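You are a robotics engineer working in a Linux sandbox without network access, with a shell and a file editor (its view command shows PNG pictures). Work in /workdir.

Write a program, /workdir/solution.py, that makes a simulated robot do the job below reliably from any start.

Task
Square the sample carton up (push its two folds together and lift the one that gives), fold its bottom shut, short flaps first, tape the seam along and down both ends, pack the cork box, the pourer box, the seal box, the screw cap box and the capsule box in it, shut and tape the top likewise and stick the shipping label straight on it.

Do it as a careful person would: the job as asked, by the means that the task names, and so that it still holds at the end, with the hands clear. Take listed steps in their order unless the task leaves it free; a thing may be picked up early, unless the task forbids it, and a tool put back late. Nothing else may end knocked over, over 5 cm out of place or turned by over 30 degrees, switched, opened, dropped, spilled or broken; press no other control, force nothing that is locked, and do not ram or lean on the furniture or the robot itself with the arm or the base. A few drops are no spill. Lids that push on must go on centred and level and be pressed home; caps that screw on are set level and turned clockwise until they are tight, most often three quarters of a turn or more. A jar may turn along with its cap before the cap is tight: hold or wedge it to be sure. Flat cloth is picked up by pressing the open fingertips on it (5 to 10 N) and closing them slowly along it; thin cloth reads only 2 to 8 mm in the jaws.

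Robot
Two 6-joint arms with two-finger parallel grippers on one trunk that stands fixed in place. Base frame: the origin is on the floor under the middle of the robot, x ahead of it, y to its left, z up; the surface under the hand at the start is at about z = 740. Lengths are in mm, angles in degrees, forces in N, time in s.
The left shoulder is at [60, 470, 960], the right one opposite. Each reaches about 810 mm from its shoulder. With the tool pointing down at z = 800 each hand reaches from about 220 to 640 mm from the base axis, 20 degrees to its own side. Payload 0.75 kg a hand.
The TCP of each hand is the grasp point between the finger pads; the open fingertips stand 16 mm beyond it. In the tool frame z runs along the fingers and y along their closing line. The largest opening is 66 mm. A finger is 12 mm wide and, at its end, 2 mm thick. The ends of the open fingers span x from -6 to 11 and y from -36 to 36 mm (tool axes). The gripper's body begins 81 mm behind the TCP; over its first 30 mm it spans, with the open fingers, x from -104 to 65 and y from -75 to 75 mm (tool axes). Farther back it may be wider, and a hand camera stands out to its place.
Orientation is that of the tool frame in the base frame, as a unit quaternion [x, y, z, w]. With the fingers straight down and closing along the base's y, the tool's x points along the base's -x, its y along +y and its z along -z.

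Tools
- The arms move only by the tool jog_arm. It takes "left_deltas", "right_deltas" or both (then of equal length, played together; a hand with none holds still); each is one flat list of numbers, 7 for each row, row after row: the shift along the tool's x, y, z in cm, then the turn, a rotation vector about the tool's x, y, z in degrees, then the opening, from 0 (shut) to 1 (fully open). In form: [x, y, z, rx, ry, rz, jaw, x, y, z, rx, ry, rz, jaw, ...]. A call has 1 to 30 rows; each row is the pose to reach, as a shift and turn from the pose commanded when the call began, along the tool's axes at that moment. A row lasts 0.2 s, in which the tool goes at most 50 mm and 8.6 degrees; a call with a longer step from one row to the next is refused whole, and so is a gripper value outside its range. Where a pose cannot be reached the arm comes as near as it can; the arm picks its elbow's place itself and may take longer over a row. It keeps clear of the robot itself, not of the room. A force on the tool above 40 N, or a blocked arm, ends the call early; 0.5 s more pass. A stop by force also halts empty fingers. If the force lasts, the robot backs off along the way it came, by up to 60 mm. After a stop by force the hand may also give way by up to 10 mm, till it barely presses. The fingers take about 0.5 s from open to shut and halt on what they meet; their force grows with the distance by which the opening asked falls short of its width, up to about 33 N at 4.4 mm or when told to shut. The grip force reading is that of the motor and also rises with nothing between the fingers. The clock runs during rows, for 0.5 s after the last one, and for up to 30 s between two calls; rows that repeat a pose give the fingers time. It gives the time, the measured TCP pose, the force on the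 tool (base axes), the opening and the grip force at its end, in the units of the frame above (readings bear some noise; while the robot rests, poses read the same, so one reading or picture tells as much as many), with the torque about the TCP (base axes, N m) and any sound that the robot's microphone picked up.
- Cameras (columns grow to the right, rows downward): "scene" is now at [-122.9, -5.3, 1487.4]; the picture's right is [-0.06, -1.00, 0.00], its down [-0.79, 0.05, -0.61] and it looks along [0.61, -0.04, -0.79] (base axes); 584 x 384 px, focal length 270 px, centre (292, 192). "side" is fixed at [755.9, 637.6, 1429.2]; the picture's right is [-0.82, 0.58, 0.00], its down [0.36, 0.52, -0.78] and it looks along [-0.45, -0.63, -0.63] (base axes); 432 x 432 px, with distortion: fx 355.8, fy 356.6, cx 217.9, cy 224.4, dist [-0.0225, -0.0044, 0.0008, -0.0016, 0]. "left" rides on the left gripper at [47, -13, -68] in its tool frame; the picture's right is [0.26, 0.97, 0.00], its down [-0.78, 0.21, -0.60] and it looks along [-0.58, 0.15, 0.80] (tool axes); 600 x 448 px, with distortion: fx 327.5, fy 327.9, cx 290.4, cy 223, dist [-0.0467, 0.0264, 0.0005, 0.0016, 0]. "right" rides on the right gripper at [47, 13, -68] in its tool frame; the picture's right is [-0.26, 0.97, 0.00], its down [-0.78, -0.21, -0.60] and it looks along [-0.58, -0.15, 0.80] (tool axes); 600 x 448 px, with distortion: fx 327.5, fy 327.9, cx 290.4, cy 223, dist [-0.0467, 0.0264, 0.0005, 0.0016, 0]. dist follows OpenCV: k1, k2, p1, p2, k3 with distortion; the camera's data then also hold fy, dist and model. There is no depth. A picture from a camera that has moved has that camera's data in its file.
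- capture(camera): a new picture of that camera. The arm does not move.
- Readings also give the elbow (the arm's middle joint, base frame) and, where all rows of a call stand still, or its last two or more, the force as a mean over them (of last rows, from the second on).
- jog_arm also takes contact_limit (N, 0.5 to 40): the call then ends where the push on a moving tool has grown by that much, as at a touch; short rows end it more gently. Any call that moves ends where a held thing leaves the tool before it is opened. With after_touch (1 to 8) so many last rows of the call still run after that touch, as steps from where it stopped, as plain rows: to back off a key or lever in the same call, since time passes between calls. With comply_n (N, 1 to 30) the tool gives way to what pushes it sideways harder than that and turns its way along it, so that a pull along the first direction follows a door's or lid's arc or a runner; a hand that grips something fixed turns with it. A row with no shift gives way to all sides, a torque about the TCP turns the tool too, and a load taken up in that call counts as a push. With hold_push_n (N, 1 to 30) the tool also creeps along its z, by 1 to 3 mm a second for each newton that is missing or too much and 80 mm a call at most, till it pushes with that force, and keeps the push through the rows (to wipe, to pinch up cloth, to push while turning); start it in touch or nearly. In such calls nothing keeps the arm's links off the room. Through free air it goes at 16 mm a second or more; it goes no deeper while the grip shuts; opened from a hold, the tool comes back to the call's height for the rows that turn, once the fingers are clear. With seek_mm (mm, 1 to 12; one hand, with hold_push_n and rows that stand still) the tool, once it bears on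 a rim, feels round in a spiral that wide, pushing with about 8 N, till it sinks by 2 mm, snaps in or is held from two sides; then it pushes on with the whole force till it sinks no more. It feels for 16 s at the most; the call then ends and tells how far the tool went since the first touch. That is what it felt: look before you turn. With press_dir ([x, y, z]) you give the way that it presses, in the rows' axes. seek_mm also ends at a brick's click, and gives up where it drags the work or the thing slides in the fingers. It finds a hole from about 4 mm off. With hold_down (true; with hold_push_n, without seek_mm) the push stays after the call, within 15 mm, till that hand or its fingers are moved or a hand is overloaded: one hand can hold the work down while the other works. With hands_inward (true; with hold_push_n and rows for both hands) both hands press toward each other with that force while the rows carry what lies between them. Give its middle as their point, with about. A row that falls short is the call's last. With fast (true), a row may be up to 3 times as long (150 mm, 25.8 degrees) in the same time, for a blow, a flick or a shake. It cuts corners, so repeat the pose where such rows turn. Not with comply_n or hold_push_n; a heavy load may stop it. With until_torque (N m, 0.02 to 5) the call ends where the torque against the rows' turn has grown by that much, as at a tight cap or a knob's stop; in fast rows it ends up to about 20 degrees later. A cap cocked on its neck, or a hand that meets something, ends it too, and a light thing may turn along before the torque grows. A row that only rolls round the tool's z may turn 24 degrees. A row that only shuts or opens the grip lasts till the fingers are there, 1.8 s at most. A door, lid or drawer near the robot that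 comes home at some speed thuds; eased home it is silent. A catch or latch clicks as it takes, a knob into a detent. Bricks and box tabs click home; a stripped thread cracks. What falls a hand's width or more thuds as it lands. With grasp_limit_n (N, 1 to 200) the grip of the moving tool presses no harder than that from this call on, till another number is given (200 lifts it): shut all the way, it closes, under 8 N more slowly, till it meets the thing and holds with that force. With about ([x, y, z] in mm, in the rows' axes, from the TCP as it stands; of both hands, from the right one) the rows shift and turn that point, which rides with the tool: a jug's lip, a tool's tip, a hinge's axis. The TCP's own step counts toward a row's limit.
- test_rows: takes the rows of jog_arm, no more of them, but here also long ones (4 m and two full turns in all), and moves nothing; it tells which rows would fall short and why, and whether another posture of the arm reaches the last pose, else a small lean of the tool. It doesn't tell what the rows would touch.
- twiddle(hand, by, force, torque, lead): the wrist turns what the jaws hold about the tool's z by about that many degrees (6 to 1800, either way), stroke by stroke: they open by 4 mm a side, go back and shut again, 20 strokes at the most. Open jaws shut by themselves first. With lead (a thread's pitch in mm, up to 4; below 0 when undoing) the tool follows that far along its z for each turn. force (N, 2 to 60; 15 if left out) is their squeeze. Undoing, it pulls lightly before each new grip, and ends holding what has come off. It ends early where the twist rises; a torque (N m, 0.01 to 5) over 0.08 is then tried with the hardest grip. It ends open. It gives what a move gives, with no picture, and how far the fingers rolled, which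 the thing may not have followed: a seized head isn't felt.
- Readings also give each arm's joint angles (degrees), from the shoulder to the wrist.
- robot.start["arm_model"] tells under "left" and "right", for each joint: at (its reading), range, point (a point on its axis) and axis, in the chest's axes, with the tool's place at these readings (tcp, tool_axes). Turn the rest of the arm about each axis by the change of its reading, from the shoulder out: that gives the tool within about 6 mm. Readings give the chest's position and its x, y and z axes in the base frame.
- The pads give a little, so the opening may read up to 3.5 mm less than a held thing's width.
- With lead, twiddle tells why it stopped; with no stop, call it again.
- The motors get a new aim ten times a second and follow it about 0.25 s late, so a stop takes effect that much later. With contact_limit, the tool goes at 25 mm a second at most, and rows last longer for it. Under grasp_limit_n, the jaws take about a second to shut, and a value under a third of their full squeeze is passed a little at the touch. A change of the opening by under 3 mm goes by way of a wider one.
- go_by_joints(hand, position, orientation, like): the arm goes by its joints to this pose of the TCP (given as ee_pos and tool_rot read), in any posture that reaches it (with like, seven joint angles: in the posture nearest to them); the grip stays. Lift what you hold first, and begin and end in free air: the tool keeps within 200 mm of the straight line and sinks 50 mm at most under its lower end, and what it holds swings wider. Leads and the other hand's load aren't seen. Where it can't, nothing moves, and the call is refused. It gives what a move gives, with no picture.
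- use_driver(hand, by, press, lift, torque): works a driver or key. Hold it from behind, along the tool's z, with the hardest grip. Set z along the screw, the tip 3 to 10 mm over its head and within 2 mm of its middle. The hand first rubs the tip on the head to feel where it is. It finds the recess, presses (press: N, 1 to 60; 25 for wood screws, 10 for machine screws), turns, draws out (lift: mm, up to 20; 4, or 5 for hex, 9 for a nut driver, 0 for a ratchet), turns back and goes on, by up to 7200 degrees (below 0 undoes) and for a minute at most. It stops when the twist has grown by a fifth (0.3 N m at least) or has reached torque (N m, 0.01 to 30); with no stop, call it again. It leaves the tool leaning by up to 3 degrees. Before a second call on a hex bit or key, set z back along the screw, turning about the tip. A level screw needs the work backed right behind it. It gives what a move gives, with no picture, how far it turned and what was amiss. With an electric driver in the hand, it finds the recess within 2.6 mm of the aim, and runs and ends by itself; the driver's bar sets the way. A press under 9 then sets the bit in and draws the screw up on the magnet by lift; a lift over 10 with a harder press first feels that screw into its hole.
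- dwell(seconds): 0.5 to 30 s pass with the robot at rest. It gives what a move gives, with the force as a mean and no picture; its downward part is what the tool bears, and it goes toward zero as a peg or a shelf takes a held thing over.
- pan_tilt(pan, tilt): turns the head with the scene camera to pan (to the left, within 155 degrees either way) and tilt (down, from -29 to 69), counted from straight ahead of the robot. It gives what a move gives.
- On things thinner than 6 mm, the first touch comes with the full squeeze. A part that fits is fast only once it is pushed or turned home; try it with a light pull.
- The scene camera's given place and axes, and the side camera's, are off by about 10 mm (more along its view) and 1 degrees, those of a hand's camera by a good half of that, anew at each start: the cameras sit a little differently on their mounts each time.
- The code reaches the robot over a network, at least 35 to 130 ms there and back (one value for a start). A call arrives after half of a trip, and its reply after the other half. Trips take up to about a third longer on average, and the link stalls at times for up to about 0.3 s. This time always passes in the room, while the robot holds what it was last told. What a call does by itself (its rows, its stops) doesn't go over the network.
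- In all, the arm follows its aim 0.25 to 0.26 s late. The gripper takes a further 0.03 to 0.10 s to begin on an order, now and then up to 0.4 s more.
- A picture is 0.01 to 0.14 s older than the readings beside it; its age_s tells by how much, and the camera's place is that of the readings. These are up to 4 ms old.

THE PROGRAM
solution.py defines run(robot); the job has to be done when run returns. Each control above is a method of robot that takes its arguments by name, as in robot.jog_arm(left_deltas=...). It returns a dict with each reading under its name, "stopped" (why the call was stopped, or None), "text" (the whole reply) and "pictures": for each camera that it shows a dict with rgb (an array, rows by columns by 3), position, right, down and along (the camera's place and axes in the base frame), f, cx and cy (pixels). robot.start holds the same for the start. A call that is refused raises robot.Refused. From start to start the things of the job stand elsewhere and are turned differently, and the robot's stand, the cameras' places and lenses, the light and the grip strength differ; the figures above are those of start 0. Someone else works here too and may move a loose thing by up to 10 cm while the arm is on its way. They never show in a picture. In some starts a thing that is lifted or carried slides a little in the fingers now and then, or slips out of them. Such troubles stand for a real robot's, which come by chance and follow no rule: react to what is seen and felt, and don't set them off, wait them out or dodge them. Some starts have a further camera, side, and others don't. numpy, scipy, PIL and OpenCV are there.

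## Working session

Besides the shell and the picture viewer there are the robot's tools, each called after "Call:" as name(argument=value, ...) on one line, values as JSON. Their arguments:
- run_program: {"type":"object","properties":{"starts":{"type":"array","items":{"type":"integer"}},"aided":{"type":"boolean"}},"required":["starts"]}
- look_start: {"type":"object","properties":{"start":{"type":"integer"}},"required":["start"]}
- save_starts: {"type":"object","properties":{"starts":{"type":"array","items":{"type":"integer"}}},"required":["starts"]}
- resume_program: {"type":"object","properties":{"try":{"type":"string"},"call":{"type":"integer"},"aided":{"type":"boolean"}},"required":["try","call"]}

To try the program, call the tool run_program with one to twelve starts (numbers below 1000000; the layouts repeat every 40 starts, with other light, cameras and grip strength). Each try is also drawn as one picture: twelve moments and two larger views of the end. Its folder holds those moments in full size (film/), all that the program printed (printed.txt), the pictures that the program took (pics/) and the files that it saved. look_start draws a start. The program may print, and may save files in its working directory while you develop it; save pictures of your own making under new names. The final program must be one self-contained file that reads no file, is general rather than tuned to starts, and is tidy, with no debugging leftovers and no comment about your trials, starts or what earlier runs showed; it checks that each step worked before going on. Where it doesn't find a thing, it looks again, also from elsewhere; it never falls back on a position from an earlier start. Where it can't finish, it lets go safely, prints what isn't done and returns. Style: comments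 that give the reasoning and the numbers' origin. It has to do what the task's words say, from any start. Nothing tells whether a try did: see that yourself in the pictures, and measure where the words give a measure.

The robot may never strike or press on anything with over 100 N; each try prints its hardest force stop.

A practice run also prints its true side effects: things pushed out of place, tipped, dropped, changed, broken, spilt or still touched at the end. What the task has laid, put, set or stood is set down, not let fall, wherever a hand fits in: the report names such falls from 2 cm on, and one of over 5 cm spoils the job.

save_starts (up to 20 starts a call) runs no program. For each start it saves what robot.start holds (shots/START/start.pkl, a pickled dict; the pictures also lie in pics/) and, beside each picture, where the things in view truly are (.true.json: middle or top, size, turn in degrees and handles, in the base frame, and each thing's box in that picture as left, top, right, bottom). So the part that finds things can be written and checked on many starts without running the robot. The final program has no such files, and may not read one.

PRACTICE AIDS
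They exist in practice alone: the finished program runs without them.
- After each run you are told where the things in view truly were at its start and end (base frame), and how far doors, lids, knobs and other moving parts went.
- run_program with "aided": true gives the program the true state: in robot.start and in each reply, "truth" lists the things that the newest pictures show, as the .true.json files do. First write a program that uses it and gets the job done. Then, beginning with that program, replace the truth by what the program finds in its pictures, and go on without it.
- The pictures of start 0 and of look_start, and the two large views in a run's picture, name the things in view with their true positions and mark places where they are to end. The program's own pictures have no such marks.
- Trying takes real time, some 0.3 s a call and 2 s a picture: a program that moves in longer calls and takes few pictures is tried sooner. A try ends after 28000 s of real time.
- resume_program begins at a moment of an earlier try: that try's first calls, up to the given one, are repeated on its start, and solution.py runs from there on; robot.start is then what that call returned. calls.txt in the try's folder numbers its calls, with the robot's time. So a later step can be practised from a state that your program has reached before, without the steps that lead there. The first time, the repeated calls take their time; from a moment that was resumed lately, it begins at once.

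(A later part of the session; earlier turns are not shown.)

Call:
resume_program(try="056_start8", call=606, aided=true)

```text
start 8: the program ran to its end; ended at 931 s after 35 calls; force stops 0; side effects: sample carton back top is still touched; sample carton front top is still touched; carton gun is still touched; picture: runs/057_start8/film.png
truly, at the start (base frame, mm): sample carton middle [445.0, -165.0, 742.0], turned -90.0 degrees; cork box middle [326.0, 32.0, 759.0], turned -162.0 degrees; sample carton inside top [400.0, -165.0, 828.0], turned -90.0 degrees; pourer box middle [420.0, 50.0, 760.0], turned -93.0 degrees; seal box middle [342.0, 160.0, 757.0], turned -141.0 degrees; screw cap box middle [372.0, 253.0, 758.0], turned -11.0 degrees; capsule box middle [498.0, 204.0, 760.0], turned -21.0 degrees; shipping label middle [605.0, 60.0, 815.0], turned -90.0 degrees; sample carton left bottom flap middle [355.0, -130.0, 749.0], turned to 0.0 degrees (shut 90.0, open 0.0); sample carton front bottom flap middle [351.0, -165.0, 742.0], turned to 0.0 degrees (shut 90.0, open 0.0); sample carton left wall middle [445.0, -130.0, 749.0], turned to 2.0 degrees (shut 90.0, open 0.0); sample carton left top flap middle [535.0, -130.0, 749.0], turned to 0.0 degrees (shut 90.0, open 0.0); sample carton back bottom flap middle [351.0, -335.0, 752.0], turned to 0.0 degrees (shut 90.0, open 0.0); sample carton front top flap middle [539.0, -165.0, 742.0], turned to 0.0 degrees (shut 90.0, open 0.0); sample carton back wall middle [445.0, -335.0, 752.0], turned to 178.0 degrees (shut 90.0, open 0.0); sample carton right bottom flap middle [355.0, -370.0, 745.0], turned to -0.0 degrees (shut 90.0, open 0.0)
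truly, at the end (base frame, mm): sample carton middle [442.0, -96.0, 792.0], turned -42.0 degrees; pourer box middle [423.0, -198.0, 805.0], turned -42.0 degrees; shipping label middle [605.0, 60.0, 815.0], turned -90.0 degrees; sample carton left top flap middle [326.0, -108.0, 839.0], turned to 90.0 degrees (shut 90.0, open 0.0); sample carton left wall middle [294.0, -80.0, 792.0], turned to 89.6 degrees (shut 90.0, open 0.0); red tape gun middle [449.0, -213.0, 1035.0], turned 120.0 degrees; sample carton back top flap middle [356.0, -194.0, 843.0], turned to 90.3 degrees (shut 90.0, open 0.0); sample carton front top flap middle [414.0, -128.0, 843.0], turned to 90.3 degrees (shut 90.0, open 0.0); sample carton back wall middle [327.0, -226.0, 792.0], turned to 90.4 degrees (shut 90.0, open 0.0); sample carton right top flap middle [443.0, -214.0, 839.0], turned to 90.0 degrees (shut 90.0, open 0.0); sample carton right wall middle [475.0, -243.0, 792.0], turned to 89.6 degrees (shut 90.0, open 0.0); label feeder middle [631.0, 60.0, 777.0], turned -90.0 degrees
truly, parts that move: sample carton left bottom flap turns from 90 (shut) to 0 (open) degrees: 0 at the start, 0 to 0 on the way, 0 at the end; sample carton front bottom flap turns from 90 (shut) to 0 (open) degrees: 0 at the start, 0 to 0 on the way, 0 at the end; sample carton left wall turns from 90 (shut) to 0 (open) degrees: 2 at the start, 2 to 89.6 on the way, 89.6 at the end; sample carton left top flap turns from 90 (shut) to 0 (open) degrees: 0 at the start, 0 to 90 on the way, 90 at the end; sample carton back bottom flap turns from 90 (shut) to 0 (open) degrees: 0 at the start, 0 to 0 on the way, 0 at the end; sample carton front top flap turns from 90 (shut) to 0 (open) degrees: 0 at the start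, 0 to 90.3 on the way, 90.3 at the end; sample carton back wall turns from 90 (shut) to 0 (open) degrees: 178 at the start, 90.4 to 178 on the way, 90.4 at the end; sample carton right bottom flap turns from 90 (shut) to 0 (open) degrees: -0 at the start, -0 to -0 on the way, -0 at the end
620 None ['heard: snap, rip']
620 (137, -45) [-14.  -6.  17.] [ 1. -1. -1.  1.  1.  1.] [-0.9  0.6  0.9  3.3  3.1 -0.1] [10.  2. -9.] 23.2
621 (137, -35) [-14.  -7.  16.] [ 1. -1. -1.  0.  1.  1.] [-0.8  0.6  0.6  2.9  3.2  0.1] [ 11.   3. -10.] 23.2
622 (137, -35) [-5.  5.  8.] [ 1. -1. -1.  0.  1.  1.] [ 0.1 -0.2  0.2  1.3  0.1  0.7] [12.  9. -8.] 22.9
623 (160, -35) [-3.  1.  0.] [-1.  1. -1. -1.  1.  1.] [-0.  -0.6  1.8  0.3 -0.8  0.1] [-14.  -9.  -3.] 22.6
624 (160, 40) [-1.  2. -1.] [ 1. -1.  1. -1. -1.  1.] [-0.1  0.   0.6  0.4 -0.6  0.4] [15. 11. -1.] 22.0
625 (80, 40) [ 3.  6. -0.] [ 1. -1.  1. -1. -1.  1.] [-0.2  0.2  0.2  0.3 -1.3  0.5] [ 7. 10. -2.] 21.7
call 626 None ['heard: snap, rip']
626 (80, 15) [ 2. 10.  2.] [ 1.  1.  1.  1. -1. -1.] [ 0.  -0.   0.3  0.5 -1.9  0.4] [1. 1. 3.] 21.7
627 (80, 15) [3. 8. 1.] [ 1.  1.  1.  1. -1. -1.] [-0.1 -0.   0.5  0.4 -1.9  0.6] [ 2.  4. 11.] 21.7
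call 628 None ['heard: rip']
628 (80, 15) [ 7.  2. -2.] [ 1.  1.  1.  1. -1. -1.] [-0.3  0.   0.5 -0.9 -1.3  1.4] [ 1.  1. 18.] 22.3
629 (70, 15) [ 8. -6. -4.] [ 1. -1.  1. -1. -1.  1.] [-0.6 -0.4  1.  -1.  -0.6  0.8] [ 4.  5. 11.] 22.9
call 630 None ['heard: rip']
630 (50, 15) [10. -7. -4.] [ 1. -1.  1. -1. -1.  1.] [-0.8 -0.7  1.4 -1.  -0.8  0.2] [ 5.  4. 14.] 22.9
call 631 None ['heard: rip']
631 (30, 15) [12. -6. -4.] [ 1. -1.  1. -1. -1.  1.] [-0.8 -0.8  1.5 -1.  -1.1  0.1] [ 4.  4. 15.] 22.9
call 632 None ['heard: rip']
632 (10, 15) [10. -6. -4.] [ 1. -1.  1. -1. -1.  1.] [-0.8 -0.6  1.3 -1.  -0.7  0.3] [ 3.  4. 14.] 22.9
call 633 None ['heard: rip']
633 (-10, 15) [10. -6. -4.] [ 1. -1.  1. -1. -1.  1.] [-0.9 -0.6  1.3 -0.8 -0.5  0.2] [ 3.  5. 15.] 22.9
634 (10, 15) [-9. -4. -5.] [-1.  1. -1.  1.  1. -1.] [ 0.1  0.5  0.3 -0.1  0.4  3.1] [-3. -5. 11.] 23.2
635 (30, 15) [-18.  -2.  -6.] [-1.  1. -1.  1.  1. -1.] [0.8 0.6 0.3 0.1 0.4 4.7] [-3. -1. 12.] 23.2
call 636 None ['heard: rip']
636 (50, 15) [-20.  -1.  -6.] [-1.  1. -1.  1.  1. -1.] [0.8 0.6 0.5 0.3 0.2 4.6] [-4. -3. 10.] 23.2
637 (30, 15) [ 3. -5. -5.] [ 1. -1.  1. -1. -1.  1.] [-0.4 -0.7  1.7 -0.5 -1.1  1.1] [ 3.  5. 12.] 23.2
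638 (30, 15) [ 3.  2. -1.] [ 1. -1.  1. -1. -1.  1.] [-0.  -0.7  1.4 -0.4 -1.8  0.8] [-0. -2. -7.] 22.3
639 (30, 50) [4. 7. 3.] [ 1. -1. -1. -1.  1.  1.] [-0.  -0.  -0.  -0.4 -1.2  0.9] [  2.   3. -10.] 22.3
640 end lF[4,-5,-13] rF[1,1,-1] c(384,-160) yaw -42 tilt 90 [90, 0, 90, 90]
      roller [35.  7. 53.] want [31. -0. 50.] [ 0.4  1.4 -0.5] gun off [2. 3. 1.] op 22.3 22.3
```

```bash
cd /workdir; ls; wc -l src/*.py dev/*.py
```

```text
ck
dev
pics
runs
shots
solution.py
src
start0
tmp
tools
  152 src/arms.py
   95 src/body.py
   62 src/carry.py
   66 src/flaps.py
   71 src/handle.py
  119 src/kin.py
  135 src/pack.py
  122 src/plan.py
   59 dev/arm0.py
  154 dev/arms.py
   55 dev/body.py
   30 dev/cam0.py
   88 dev/dbg.py
  102 dev/dbg2.py
   89 dev/kin.py
 1399 total
```

```bash
cd /workdir; cat src/kin.py src/arms.py
```

```text
import numpy as np
from scipy.spatial.transform import Rotation as Rot

UP = np.array([0.0, 0.0, 1.0])
RATED_SHOULDER = {"left": np.array([60.0, 470.0, 960.0]), "right": np.array([60.0, -470.0, 960.0])}
SHOULDER = dict(RATED_SHOULDER)
UPPER, FORE, HAND = 305.85, 300.0, 199.7
BEND = np.radians(11.23)
LOW = np.radians([-175, -104, 2, -175, 4, -175])
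HIGH = np.radians([175, 70, 178, 175, 126, 175])
MIRROR = {"left": np.array([-1, 1, 1, -1, 1, -1]), "right": np.ones(6)}

def unit(v):
    v = np.asarray(v, float)
    return v / np.linalg.norm(v)

def turn(axis, deg):
    return Rot.from_rotvec(unit(axis) * np.radians(deg)).as_matrix()

def rx(a):
    c, s = np.cos(a), np.sin(a); return np.array([[1, 0, 0], [0, c, -s], [0, s, c]])
def ry(a):
    c, s = np.cos(a), np.sin(a); return np.array([[c, 0, s], [0, 1, 0], [-s, 0, c]])
def rz(a):
    c, s = np.cos(a), np.sin(a); return np.array([[c, -s, 0], [s, c, 0], [0, 0, 1]])

def pose(p, R=np.eye(3)):
    T = np.eye(4); T[:3, :3] = R; T[:3, 3] = p
    return T

def tool(zdir, ydir=None, xdir=None):
    z = unit(zdir)
    if ydir is None: ydir = np.cross(z, xdir)
    y = unit(np.asarray(ydir, float) - z * (np.asarray(ydir, float) @ z))
    return np.column_stack([np.cross(y, z), y, z])

LINK_TO_TOOL = np.array([[0, 0, 1.0], [0, 1.0, 0], [-1.0, 0, 0]])

def fk(hand, q, full=False):
    R1 = rz(q[0]); R2 = R1 @ ry(q[1])
    s = SHOULDER[hand]
    e = s + R2 @ np.array([np.sin(BEND), 0, np.cos(BEND)]) * UPPER
    R3 = R2 @ ry(q[2] - np.pi / 2)
    w = e + R3[:, 0] * FORE
    R4 = R3 @ rx(q[3]); R5 = R4 @ ry(q[4]); R6 = R5 @ rx(q[5])
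    T = pose(w + R6[:, 0] * HAND, R6 @ LINK_TO_TOOL)
    if not full: return T
    return T, np.array([s, s, e, w, w, w]), np.array([UP, R1[:, 1], R2[:, 1], R3[:, 0], R4[:, 1], R5[:, 0]])

def jac(hand, q):
    T, P, A = fk(hand, q, True)
    return np.vstack([np.cross(A, T[:3, 3] - P).T, A.T])

def wrist(hand, T):
    return T[:3, 3] - HAND * T[:3, 2] - SHOULDER[hand]

def ik(hand, T):
    w = wrist(hand, T)
    q0 = np.arctan2(w[1], w[0]); r = np.hypot(w[0], w[1]); d = np.hypot(r, w[2])
    if not 100 < d < UPPER + FORE - 2: return None
    a = np.arccos((UPPER**2 + d * d - FORE**2) / (2 * UPPER * d))
    b = np.arccos((UPPER**2 + FORE**2 - d * d) / (2 * UPPER * FORE))
    q1 = np.arctan2(r, w[2]) - a - BEND
    q2 = np.pi - b + BEND
    M = (rz(q0) @ ry(q1 + q2 - np.pi / 2)).T @ T[:3, :3] @ LINK_TO_TOOL.T
    return np.array([q0, q1, q2, np.arctan2(M[1, 0], -M[2, 0]), np.arccos(np.clip(M[0, 0], -1, 1)), np.arctan2(M[0, 1], M[0, 2])])

def margin(q):
    return np.degrees(min((q - LOW).min(), (HIGH - q).min()))

def q_of(hand, angles):
    return np.radians(np.delete(np.asarray(angles, float), 2)) * MIRROR[hand]

def angles_of(hand, q):
    return np.insert(np.degrees(q * MIRROR[hand]), 2, 0.0).tolist()

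def gap(A, B):
    return np.linalg.norm(A[:3, 3] - B[:3, 3]), np.degrees(Rot.from_matrix(A[:3, :3].T @ B[:3, :3]).magnitude())

def blend(A, B, f):
    v = Rot.from_matrix(A[:3, :3].T @ B[:3, :3]).as_rotvec()
    return pose(A[:3, 3] + f * (B[:3, 3] - A[:3, 3]), A[:3, :3] @ Rot.from_rotvec(f * v).as_matrix())

def shifted(T, by):
    return pose(T[:3, 3] + by, T[:3, :3])

def backed(T, by):
    return shifted(T, -by * T[:3, 2])

def swung(T, point, axis, deg):
    return pose(point, turn(axis, deg)) @ pose(-np.asarray(point)) @ T

def apply(T, P):
    return np.asarray(P, float) @ T[:3, :3].T + T[:3, 3]

def inv(T):
    return pose(-T[:3, 3] @ T[:3, :3], T[:3, :3].T)

def sind(a):
    return np.sin(np.radians(a))

def cosd(a):
    return np.cos(np.radians(a))

def wrap(a, period=360):
    return (a + period / 2) % period - period / 2

def heading(v):
    return np.degrees(np.arctan2(v[1], v[0]))

def yawed(deg):
    return rz(np.radians(deg))

def aimed(azimuth, pitch, roll=0):
    """Tool axes for fingers that point along this azimuth and so far below level; at roll 0 the jaws close level and the hand camera hangs below."""
    return yawed(azimuth) @ ry(np.radians(pitch)) @ rx(np.radians(roll)) @ LINK_TO_TOOL

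def tip_at(point, R, x=2.5, y=0):
    return pose(np.asarray(point) - R @ [x, y, 16], R)
from kin import *
from collections import namedtuple
from itertools import product

HANDS = ("left", "right")
STIFF = np.array([90.0, 128.0, 90.0, 20.0, 25.0, 10.0])
RUB = np.radians([0.08, 0.23, 0.22, 0.12, 0.13, 0.12])

Row = namedtuple("Row", "goal way sent jaw push")
Stop = namedtuple("Stop", "pose push jaw", defaults=(None, None, None))
FREE = np.zeros(3)

class Stuck(Exception):
    pass

def sag(hand, q):
    T, P, A = fk(hand, q, True)
    lever = lambda v, j: np.cross(v, UP) @ A[j]
    up, fore, z = unit(P[2] - P[0]), unit(P[3] - P[2]), T[:3, 2]
    return np.radians([0, 0.81 * lever(up, 1) + 0.72 * lever(fore, 1) + 0.14 * lever(z, 1),
                       0.33 * lever(fore, 2) + 0.15 * lever(z, 2), 0.5 * lever(z, 3), 0.2 * lever(z, 4), 0])

class Arms:
    def __init__(self, robot):
        self.robot, self.last, self.calls = robot, robot.start, 0
        self.offset = {h: np.zeros(6) for h in HANDS}
        self.goal = {h: self.joints(h) for h in HANDS}
        self.sent = {h: fk(h, self.goal[h]) for h in HANDS}
        self.way = {h: np.zeros(6) for h in HANDS}
        self.trim = {h: np.zeros(6) for h in HANDS}
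        self.load = {h: None for h in HANDS}
        self.push = {h: np.zeros(3) for h in HANDS}
        self.point = {h: np.array([0, 0, 16.0]) for h in HANDS}
        self.jaw = {h: 1.0 for h in HANDS}

    def call(self, name, **kw):
        self.calls += 1
        reply = getattr(self.robot, name)(**kw)
        if "left_ee_pos" in reply:
            self.last = reply
        return reply

    def read_joints(self, h):
        q = q_of(h, self.last[h + "_joint angles"])
        err = np.r_[self.last[h + "_ee_pos"] + SHOULDER[h] - RATED_SHOULDER[h] - fk(h, q)[:3, 3], 0, 0, 0]
        J = jac(h, q) * np.array([1, 1, 1, 500, 500, 500])[:, None]
        return q + np.linalg.solve(J.T @ J + 2e4 * np.eye(6), J.T @ err)

    def recalibrate(self, h, offset, shift):
        self.goal[h] = self.goal[h] + offset - self.offset[h]
        self.sent[h] = shifted(self.sent[h], RATED_SHOULDER[h] + shift - SHOULDER[h])
        self.offset[h], SHOULDER[h] = offset, RATED_SHOULDER[h] + shift

    def joints(self, h):
        return self.read_joints(h) + self.offset[h]

    def tcp(self, h):
        return fk(h, self.joints(h))

    def want(self, h):
        return fk(h, self.goal[h])

    def opening(self, h):
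        return self.last[h + "_opening"]

    def command(self, h, q, way, push):
        R, J = fk(h, q)[:3, :3], jac(h, q)
        give = lambda force, point: J.T @ np.r_[force, np.cross(R @ point, force)] * 1e-3 / STIFF
        weight, at = self.load[h] or (0, np.zeros(3))
        borne = sag(h, q) + give(weight * UP, at)
        bend = borne + give(push, self.point[h])
        return fk(h, q - self.offset[h] + self.trim[h] + bend + way * (RUB + 0.42 * np.abs(borne + self.share * (bend - borne))))

    share = 1.0

    def play(self, paths, jaws=None, hold=0, pushes=None, **opts):
        """paths: hand -> true joint angles, row by row; jaws and pushes: hand -> one value, or one for each row."""
        jaws, pushes = jaws or {}, pushes or {}
        hands = [h for h in HANDS if h in paths or h in jaws or h in pushes]
        rows = {h: [] for h in hands}
        last = {h: Row(self.goal[h], self.way[h], self.sent[h], self.jaw[h], self.push[h]) for h in hands}
        lists = {h: (paths.get(h) or [self.goal[h]], np.atleast_1d(jaws.get(h, self.jaw[h])), np.atleast_2d(pushes.get(h, self.push[h]))) for h in hands}
        for i in range(max(len(values) for h in hands for values in lists[h]) + hold):
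            new = {}
            for h in hands:
                q, jaw, push = (values[min(i, len(values) - 1)] for values in lists[h])
                way = np.clip(last[h].way + (q - last[h].goal) / np.radians(0.12), -1, 1)
                new[h] = Row(q, way, self.command(h, q, way, push), float(jaw), push)
            parts = max(int(np.ceil(max(d / 48, a / 8.3, 1e-6))) for d, a in (gap(last[h].sent, new[h].sent) for h in hands))
            for h, f in product(hands, np.arange(1, parts + 1) / parts):
                rows[h].append(new[h]._replace(goal=last[h].goal + f * (new[h].goal - last[h].goal), sent=blend(last[h].sent, new[h].sent, f)))
            last = new
        for a in range(0, len(rows[hands[0]]), 30):
            deltas = {}
            for h in hands:
                steps = [(inv(self.sent[h]) @ row.sent, row.jaw) for row in rows[h][a:a + 30]]
                deltas[h + "_deltas"] = [float(x) for D, jaw in steps for x in (*D[:3, 3] / 10, *Rot.from_matrix(D[:3, :3]).as_rotvec(degrees=True), jaw)]
            reply = self.call("jog_arm", **deltas, **opts)
            for h in hands:
                self.goal[h], self.way[h], self.sent[h], self.jaw[h], self.push[h] = rows[h][a:a + 30][-1]
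            self.report(reply)
            if reply["stopped"]:
                for h in hands:
                    self.way[h], self.push[h] = np.zeros(6), np.zeros(3)
                    self.resync(h)
                return reply["stopped"]

    def resync(self, h):
        self.goal[h], self.trim[h] = self.joints(h), np.zeros(6)
        self.sent[h] = self.command(h, self.goal[h], self.way[h], self.push[h])

    def report(self, reply):
        extra = [l for l in reply["text"].split("\n") if not l.startswith(("t:", "left_", "left joints", "right_", "right joints", "chest", "head", "stops so", "stopped in"))]
        if extra or reply["stopped"]:
            print("call", self.calls, reply["stopped"], extra)

    def move(self, step=25.0, deg=7.0, hold=0, **ways):
        """Lead the hands in step through their stops (poses or Stops). A row covers `step` mm, `deg` degrees, 3 N or a quarter of the jaws' travel at most."""
        ways = {h: [w if isinstance(w, Stop) else Stop(w) for w in (way if isinstance(way, list) else [way])] for h, way in ways.items()}
        now = {h: Stop(self.want(h), self.push[h], self.jaw[h]) for h in ways}
        paths, pushes, jaws = ({h: [] for h in ways} for _ in range(3))
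        for stops in zip(*ways.values()):
            to = {h: Stop(*(old if new is None else new for old, new in zip(now[h], stop))) for h, stop in zip(ways, stops)}
            rows = max(max(*np.divide(gap(now[h].pose, to[h].pose), (step, deg)), np.linalg.norm(to[h].push - now[h].push) / 3,
                           abs(to[h].jaw - now[h].jaw) * 4, 0.01) for h in ways)
            for h, f in product(ways, np.linspace(0, 1, int(np.ceil(rows - 1e-6)) + 1)[1:]):
                q = self.joints_for(h, blend(now[h].pose, to[h].pose, f))
                if np.abs(q - (paths[h] or [self.goal[h]])[-1]).max() > 0.9:
                    raise Stuck(f"the {h} wrist would have to flip")
                paths[h].append(q)
                pushes[h].append(now[h].push + f * (to[h].push - now[h].push))
                jaws[h].append(now[h].jaw + f * (to[h].jaw - now[h].jaw))
            now = to
        return self.play(paths, jaws, hold, pushes)

    def joints_for(self, h, T):
        q = ik(h, T)
        if q is None or margin(q - self.offset[h]) < -1:
            raise Stuck(f"the {h} hand cannot reach {T[:3, 3].round()}")
        return q

    def grip(self, hold=3, opts={}, **jaws):
        return self.play({}, jaws, hold, **opts)

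    def settle(self, *hands, tol=1.0):
        for _ in range(3):
            off = [h for h in hands if gap(self.tcp(h), self.want(h))[0] > tol]
            if not off:
                return
            for h in off:
                self.trim[h] = self.trim[h] + 0.8 * (self.goal[h] - self.joints(h))
            self.play({h: [self.goal[h]] for h in off}, hold=1)
```

```bash
cd /workdir; cat src/handle.py; cat solution.py; cat dev/dbg2.py
```

```text
from flaps import *

def grip_on_gun(slant, at=-194):
    return pose([at, -35, 3], tool([cosd(slant), 0, sind(slant)], ydir=[0, 1, 0]))

GUN_TAKEN, GUN_HUNG, GUN_WEIGHT = grip_on_gun(52), grip_on_gun(36.5), 3.0

def gun_over(C, u, z, lean, v=0):
    """The gun with its roller at (u, v, z) of the carton, on its way toward -u; lean 0 is nose down, above 0 the handle trails."""
    a, b = -cosd(lean) * UP - sind(lean) * C.u, sind(lean) * UP - cosd(lean) * C.u
    return pose(C.at(u, v, z), np.column_stack([a, b, np.cross(a, b)]))

def lying(x, y, yaw):
    return pose([x, y, TABLE + 29], yawed(yaw) @ np.diag([1, -1, -1]))

def tape_way(first, second):
    """The roller's way in parts, each stop (u, z, lean, push along u, push upward); first and second are the leans on the two end walls."""
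    return dict(
        near=[(158, -50, first, 0, 0)],
        start=[(137, -55, first, 0, 0), (137, -55, first, -8, -3)],
        up=[(137, -8, first, -8, -3)],
        over=[(137, -8, first, 0, 0), (141, 8, first - 10, 0, 0), (130, 22, 20, 0, 0), (112, 22, 0, 0, 0), (110, 15, 0, 0, 0), (110, 15, 0, 0, -8)],
        half=[(-15, 15, 0, 0, -8)],
        rest=[(-118, 15, -20, 0, -8)],
        round=[(-118, 15, -20, 0, 0), (-122, 21, -35, 0, 0), (-138, 14, -50, 0, 0), (-143, -8, second, 0, 0), (-137, -12, second, 0, 0), (-137, -12, second, 8, -2)],
        down=[(-137, -65, second, 8, -1)],
        cut=[(-137, -65, second, 0, 0), (-146, -65, -38, 0, 0), (-200, -62, -33, 0, 0), (-230, -30, -28, 0, 0)])

def steadying(C, u, azimuth, pitch, roll):
    return tip_at(C.at(u, 62, CARD / 2), aimed(C.yaw + azimuth, pitch, roll))

class Taper(Folder):
    def take_gun(self, G):
        h, T = "right", G @ GUN_TAKEN
        self.go(h, shifted(T, 60 * UP), jaw=0.8)
        self.settle(h, tol=1.5)
        self.lead("the way to the gun", right=T, step=12)
        self.grip(right=0.0, hold=4)
        del self.things["gun"]
        self.hang_gun(GUN_HUNG)
        self.lead("the gun", right=shifted(T, 110 * UP), step=12)

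    def hang_gun(self, g):
        self.gun, self.held["right"] = g, apply(inv(g), skin(GUN, 30))
        self.load["right"], self.point["right"] = (GUN_WEIGHT, apply(inv(g), [-110, -50, 0])), inv(g)[:3, 3]

    def roll(self, way, *parts):
        C = self.carton
        for part in parts:
            self.lead("the tape", right=[Stop(gun_over(C, u, z, lean) @ self.gun, along * C.u + up * UP) for u, z, lean, along, up in way[part]], step=8, deg=5)
            self.watch(part)

    def steady(self):
        C, h = self.carton, "left"
        self.lead("the flap", left=[Stop(push=FREE), Stop(shifted(self.want(h), 25 * UP), jaw=0.0)], step=14)
        way = lambda o: [shifted(steadying(C, *o), z * UP) for z in (25, 3)]
        options = sorted(((-70, az, pitch, roll) for az in (-60, -50, -70) for pitch in (35, 45) for roll in (0, 180)),
                         key=lambda o: gap(way(o)[0], self.want(h))[1] > 120)
        above, on = way(self.choose("steady the carton", options, lambda o, floor: self.ease(h, way(o))))
        self.go(h, above)
        self.lead("the flap", left=[on, Stop(push=-10 * UP)], step=12)

    def tape(self):
        way = tape_way(45, -58)
        self.go("right", gun_over(self.carton, *way["near"][0][:3]) @ self.gun, pace=0.8)
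        self.settle("right", tol=1.5)
        self.watch("near")
        self.roll(way, "start", "up", "over", "half")
        self.steady()
        self.watch("steady")
        self.roll(way, "rest", "round", "down", "cut")
import sys; sys.path[:0]=['/workdir/dev']
from dbg2 import *
from handle import *
def run(robot):
    A=load(Taper,robot,'056_start8_gun'); A.calls=606; C=A.carton; h='right'; D=[]
    def to(u,z,l,fu,fz,tag=''):
        A.move(right=Stop(gun_over(C,u,z,l)@A.gun,fu*C.u+fz*UP),step=8,deg=5)
        P=apply(inv(C.T),(A.tcp(h)@inv(A.gun))[:3,3])
        D.append(dict(cmd=ik(h,A.sent[h])+A.offset[h],q=A.joints(h),goal=A.goal[h],way=A.way[h],push=A.push[h],F=A.last['right_force'],M=A.last['right_wrist_torque'],load=A.load[h],point=A.point[h],C=C.T,op=A.opening(h)))
        print(A.calls,(u,z),(P-[u,0,z]).round(),A.way[h].round(),np.degrees(A.joints(h)-A.goal[h]).round(1),(np.array(A.last['right_force'])@C.T[:3,:3]).round(),A.opening(h))
        pickle.dump(D,open('d.pkl','wb'))
    A.share=0
    A.go(h,gun_over(C,158,-50,45)@A.gun,pace=.8); A.settle(h)
    to(137,-55,45,0,0)
    for f in (4,8): to(137,-55,45,-f,0)
    for z in (-45,-35,-25,-35,-45,-55,-45,-35): to(137,z,45,-8,0)
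    to(137,-35,45,0,0); to(160,-35,45,0,0); to(160,40,30,0,0); to(80,40,0,0,0); to(80,15,0,0,0)
    for f in (4,8): to(80,15,0,0,-f)
    for u in (70,50,30,10,-10,10,30,50,30): to(u,15,0,0,-8)
    to(30,15,0,0,0); to(30,50,0,0,0); roller(A,'end'); shot(A,'side')
"""development helpers for the src/ modules: logging, checkpoints, truth"""
import sys; sys.path.insert(0,'/workdir/src')
import pickle, glob, os, time
from plan import *
np.set_printoptions(precision=1,suppress=True,linewidth=220,legacy='1.25')
CAL={8:{'right':([2.34,.14,-.35,-6.02,-.03,-.72],[1.65,3.24,.13,-.08,-.03,-.7]),'left':([.84,-.35,.45,-3.26,-1.66,.11],[.02,6.62,-6.75,-.18,-.38,.11])}}
TRUE={8:{'left':([1.05,-.52,.41,-3.25,-1.78,1.0],[-4.76,1.76,-.44]),'right':([1.88,.46,-.35,-6.0,-.01,-.85],[-2.11,4.27,0])}}
def recal(A,n=8):
    for h in HANDS: A.recalibrate(h,np.radians(TRUE[n][h][0]),np.array(TRUE[n][h][1]))
LOG=[]
def shot(A,cam,tag=''):
    r=A.call('capture',camera=cam); p=r['pictures'][cam]
    LOG.append(dict(n=A.calls,tag=tag,cam=cam,pic=p,q={h:A.joints(h) for h in HANDS},raw={h:A.read_joints(h) for h in HANDS},truth=r.get('truth'),op={h:A.opening(h) for h in HANDS}))
    pickle.dump(LOG,open('log.pkl','wb'))
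    return r
def save(A,name):
    robot=A.robot; A.robot=None; run=os.path.basename(os.getcwd())
    pickle.dump({**A.__dict__,'_sh':dict(SHOULDER)},open(f'/workdir/ck/{run}_{name}.pkl','wb')); A.robot=robot
    print('CHECKPOINT',run,name,'call',A.calls,'t',A.last['t'])
def load(cls,robot,name):
    d=pickle.load(open(f'/workdir/ck/{name}.pkl','rb')); d=d if isinstance(d,dict) else d.__dict__
    st=robot.start
    if 'left_ee_pos' not in st: robot.start=d['last']
    A=cls(robot); SHOULDER.update(d.pop('_sh',{})); A.__dict__.update(d); A.robot=robot
    if 'left_ee_pos' in st: A.last=st
    return A
def push(A,h):
    q=A.joints(h); tau=STIFF*(q-A.goal[h])*1e3; J=jac(h,q); P=J[:3]+np.cross(J[3:].T,16*fk(h,q)[:3,2]).T
    w=np.array([1,1,1,.5,.5,.1])
    return np.linalg.lstsq(P.T*w[:,None],tau*w,rcond=None)[0]
def tube(wall,flaps):
    t=np.radians(wall); side=173*np.array([np.cos(t),0,np.sin(t)]); A,B=np.array([-122.,0,0]),np.array([122.,0,0]); out={}
    for name,a,b in (("front",A,B),("right",B,B+side),("back",B+side,A+side),("left",A+side,A)):
        x=unit(b-a); W=pose((a+b)/2,np.column_stack([x,[0,1,0],np.cross(x,[0,1,0])])); half=50.5 if name in('front','back') else 47.
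        out[name+' wall']=W[:3,3]
        for end,s in (("top",1),("bottom",-1)):
            out[f'{name} {end} flap']=(W@pose([0,s*half,0],rx(s*np.radians(flaps.get(f'{name} {end} flap',0))))@pose([0,s*43,0]))[:3,3]
    return out
def parts(truth): return {t['name'][14:] or 'front wall':t for t in truth if t['name'].startswith('sample carton') and 'centre' in t}
def true_frame(truth):
    """frame of the tube's middle: x from left to right wall, y toward the top, z front to back"""
    p=parts(truth); th=([p[k]['now'] for k in ('left wall','right wall') if k in p]+[180-p[k]['now'] for k in ('back wall',) if k in p]+[90])[0]
    fl={k:t['now'] for k,t in p.items() if k.endswith('flap')}; M=tube(th,fl); mid=(M['left wall']+M['right wall'])/2
    ks=[k for k in p if k in M]; a=np.array([M[k]-mid for k in ks]); b=np.array([p[k]['centre'] for k in ks],float)
    R=Rot.align_vectors(b-b.mean(0),a-a.mean(0))[0].as_matrix()
    return pose(b.mean(0)-R@a.mean(0),R),th,fl
def true_carton(truth):
    F,th,fl=true_frame(truth); up=F[2,1]>0; end='top' if up else 'bottom'
    names=['left','right']+(['back','front'] if up else ['front','back'])
    return Carton(F[0,3],F[1,3],heading(F[:3,0]),UPRIGHT if up else BOTTOM_UP,[fl.get(f'{n} {end} flap',-0.1) for n in names]),F,th
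BOX={'cork':(90,50,38),'pourer':(100,48,40),'seal':(70,45,34),'screw cap':(92,50,36),'capsule':(85,42,40)}
def true_things(A,truth):
    for t in truth:
        n=t['name']
        if n.endswith(' box'): A.things[n[:-4]]=[(pose(t['centre'],yawed(t['yaw'])),BOX[n[:-4]])]
        if n=='label feeder': A.things['feeder']=[(pose(t['centre'],yawed(t['yaw'])),[125,160,80])]
        if n=='leaflet': A.things['leaflet']=[(pose(t['centre'],yawed(t['yaw'])),t['size'])]
def state(A,tag,cam='scene'):
    r=shot(A,cam,tag); C,F,th=true_carton(r['truth'])
    print(A.calls,tag,*[f"{h[0]}F{push(A,h).round().astype(int).tolist()}".replace(' ','') for h in HANDS],f"c{F[:3,3].round().astype(int).tolist()} yaw {C.yaw:.1f} tilt {np.degrees(np.arccos(abs(F[2,1]))):.1f} th {th:.1f}",np.round(C.flaps).astype(int).tolist())
    return C,r
def gun_state(A,r,grip):
    for t in r['truth']:
        if 'gun' in t['name']:
            G=A.tcp('right')@inv(grip); c=apply(inv(G),t['centre'])-[-142,-52,0]
            return f"gun off {c.round()} op {A.opening('right')} F {push(A,'right').round()} e {gap(A.tcp('right'),A.want('right'))[1]:.1f}d"
    return f"no gun op {A.opening('right')} F {push(A,'right').round()}"
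def force_at(A,h):
    q=A.joints(h); tau=STIFF*(q-A.goal[h])*1e3; J=jac(h,q); R=fk(h,q)[:3,:3]; P=J[:3]+np.cross(J[3:].T,R@A.point[h]).T
    K=P@np.diag(1e-3/STIFF)@P.T
    return A.push[h]-np.linalg.solve(K,-P@(q-A.goal[h]))
MOUNT={'left':pose([47,-13,-68],Rot.from_matrix(np.array([[.26,.97,0],[-.78,.21,-.6],[-.58,.15,.8]]).T).as_matrix()),'right':pose([47,13,-68],Rot.from_matrix(np.array([[-.26,.97,0],[-.78,-.21,-.6],[-.58,-.15,.8]]).T).as_matrix())}
def peek(A,h,target,az,els=(20,35,50),ds=(200,160,260),daz=(0,20,-20,40,-40)):
    def T(o):
        a,e,d,roll=o; R=aimed(az+a,e,roll)@rz(np.pi/2); return pose(np.asarray(target)-d*R[:,2],R)@inv(MOUNT[h])
    room=A.room(); sh=A.shape(h)
    o=A.choose('peek',[(a,e,d,r) for a in daz for e in els for d in ds for r in (0,180,90,-90)],lambda o,f:A.rate(h,[T(o)],sh,room,f,A.goal[OTHER[h]]),20)
    A.go(h,T(o)); return shot(A,h)
def true_boxes(A,truth):
    for t in truth:
        if t['name'].endswith(' box'): A.put(t['name'][:-4],pose(t['centre'],yawed(t['yaw'])))
def box_line(A,truth,names=None):
    C=A.carton; out=[]
    for t in truth:
        n=t['name'][:-4]
        if t['name'].endswith(' box') and (names is None or n in names): out.append(f"{n} {(apply(inv(C.T),t['centre'])+[0,0,C.rim]).round().astype(int).tolist()} y{wrap(t['yaw']-C.yaw,180):.0f} t{t['tilt']}")
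    return '; '.join(out)
def standing_carton(truth):
    t=[t for t in truth if t['name']=='sample carton'][0]; up=t['centre'][2]<835; p=parts(truth)
    c=np.array(t['centre'])+yawed(t['yaw'])[:,1]*(-86.5 if up else 86.5); end='top' if up else 'bottom'
    names=['left','right']+(['back','front'] if up else ['front','back'])
    return Carton(c[0],c[1],t['yaw'],UPRIGHT if up else BOTTOM_UP,[p.get(f'{n} {end} flap',{}).get('now',-0.4) for n in names]),t
def stand(A,tag,cam='scene'):
    r=shot(A,cam,tag); C,t=standing_carton(r['truth'])
    print(A.calls,tag,*[f"{h[0]}F{force_at(A,h).round().astype(int).tolist()}".replace(' ','') for h in HANDS],f"c({C.x:.0f},{C.y:.0f}) yaw {C.yaw:.0f} tilt {t['tilt']}",np.round(C.flaps).astype(int).tolist())
    return C,r
def true_gun(A,truth):
    from handle import lying,GUN
    t=[t for t in truth if 'gun' in t['name']][0]; G=lying(*t['centre'][:2],t['yaw'])@pose([142,52,0]); A.things['gun']=[(G@T,s) for T,s in GUN]; return G
def roller(A,tag):
    C,r=stand(A,tag); P=apply(inv(C.T),(A.tcp('right')@inv(A.gun))[:3,3]); W=apply(inv(C.T),(A.want('right')@inv(A.gun))[:3,3])
    print('      roller',P.round(),'want',W.round(),(force_at(A,'right')@C.T[:3,:3]).round(1),gun_state(A,r,A.gun)[:26],A.opening('right'))
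```

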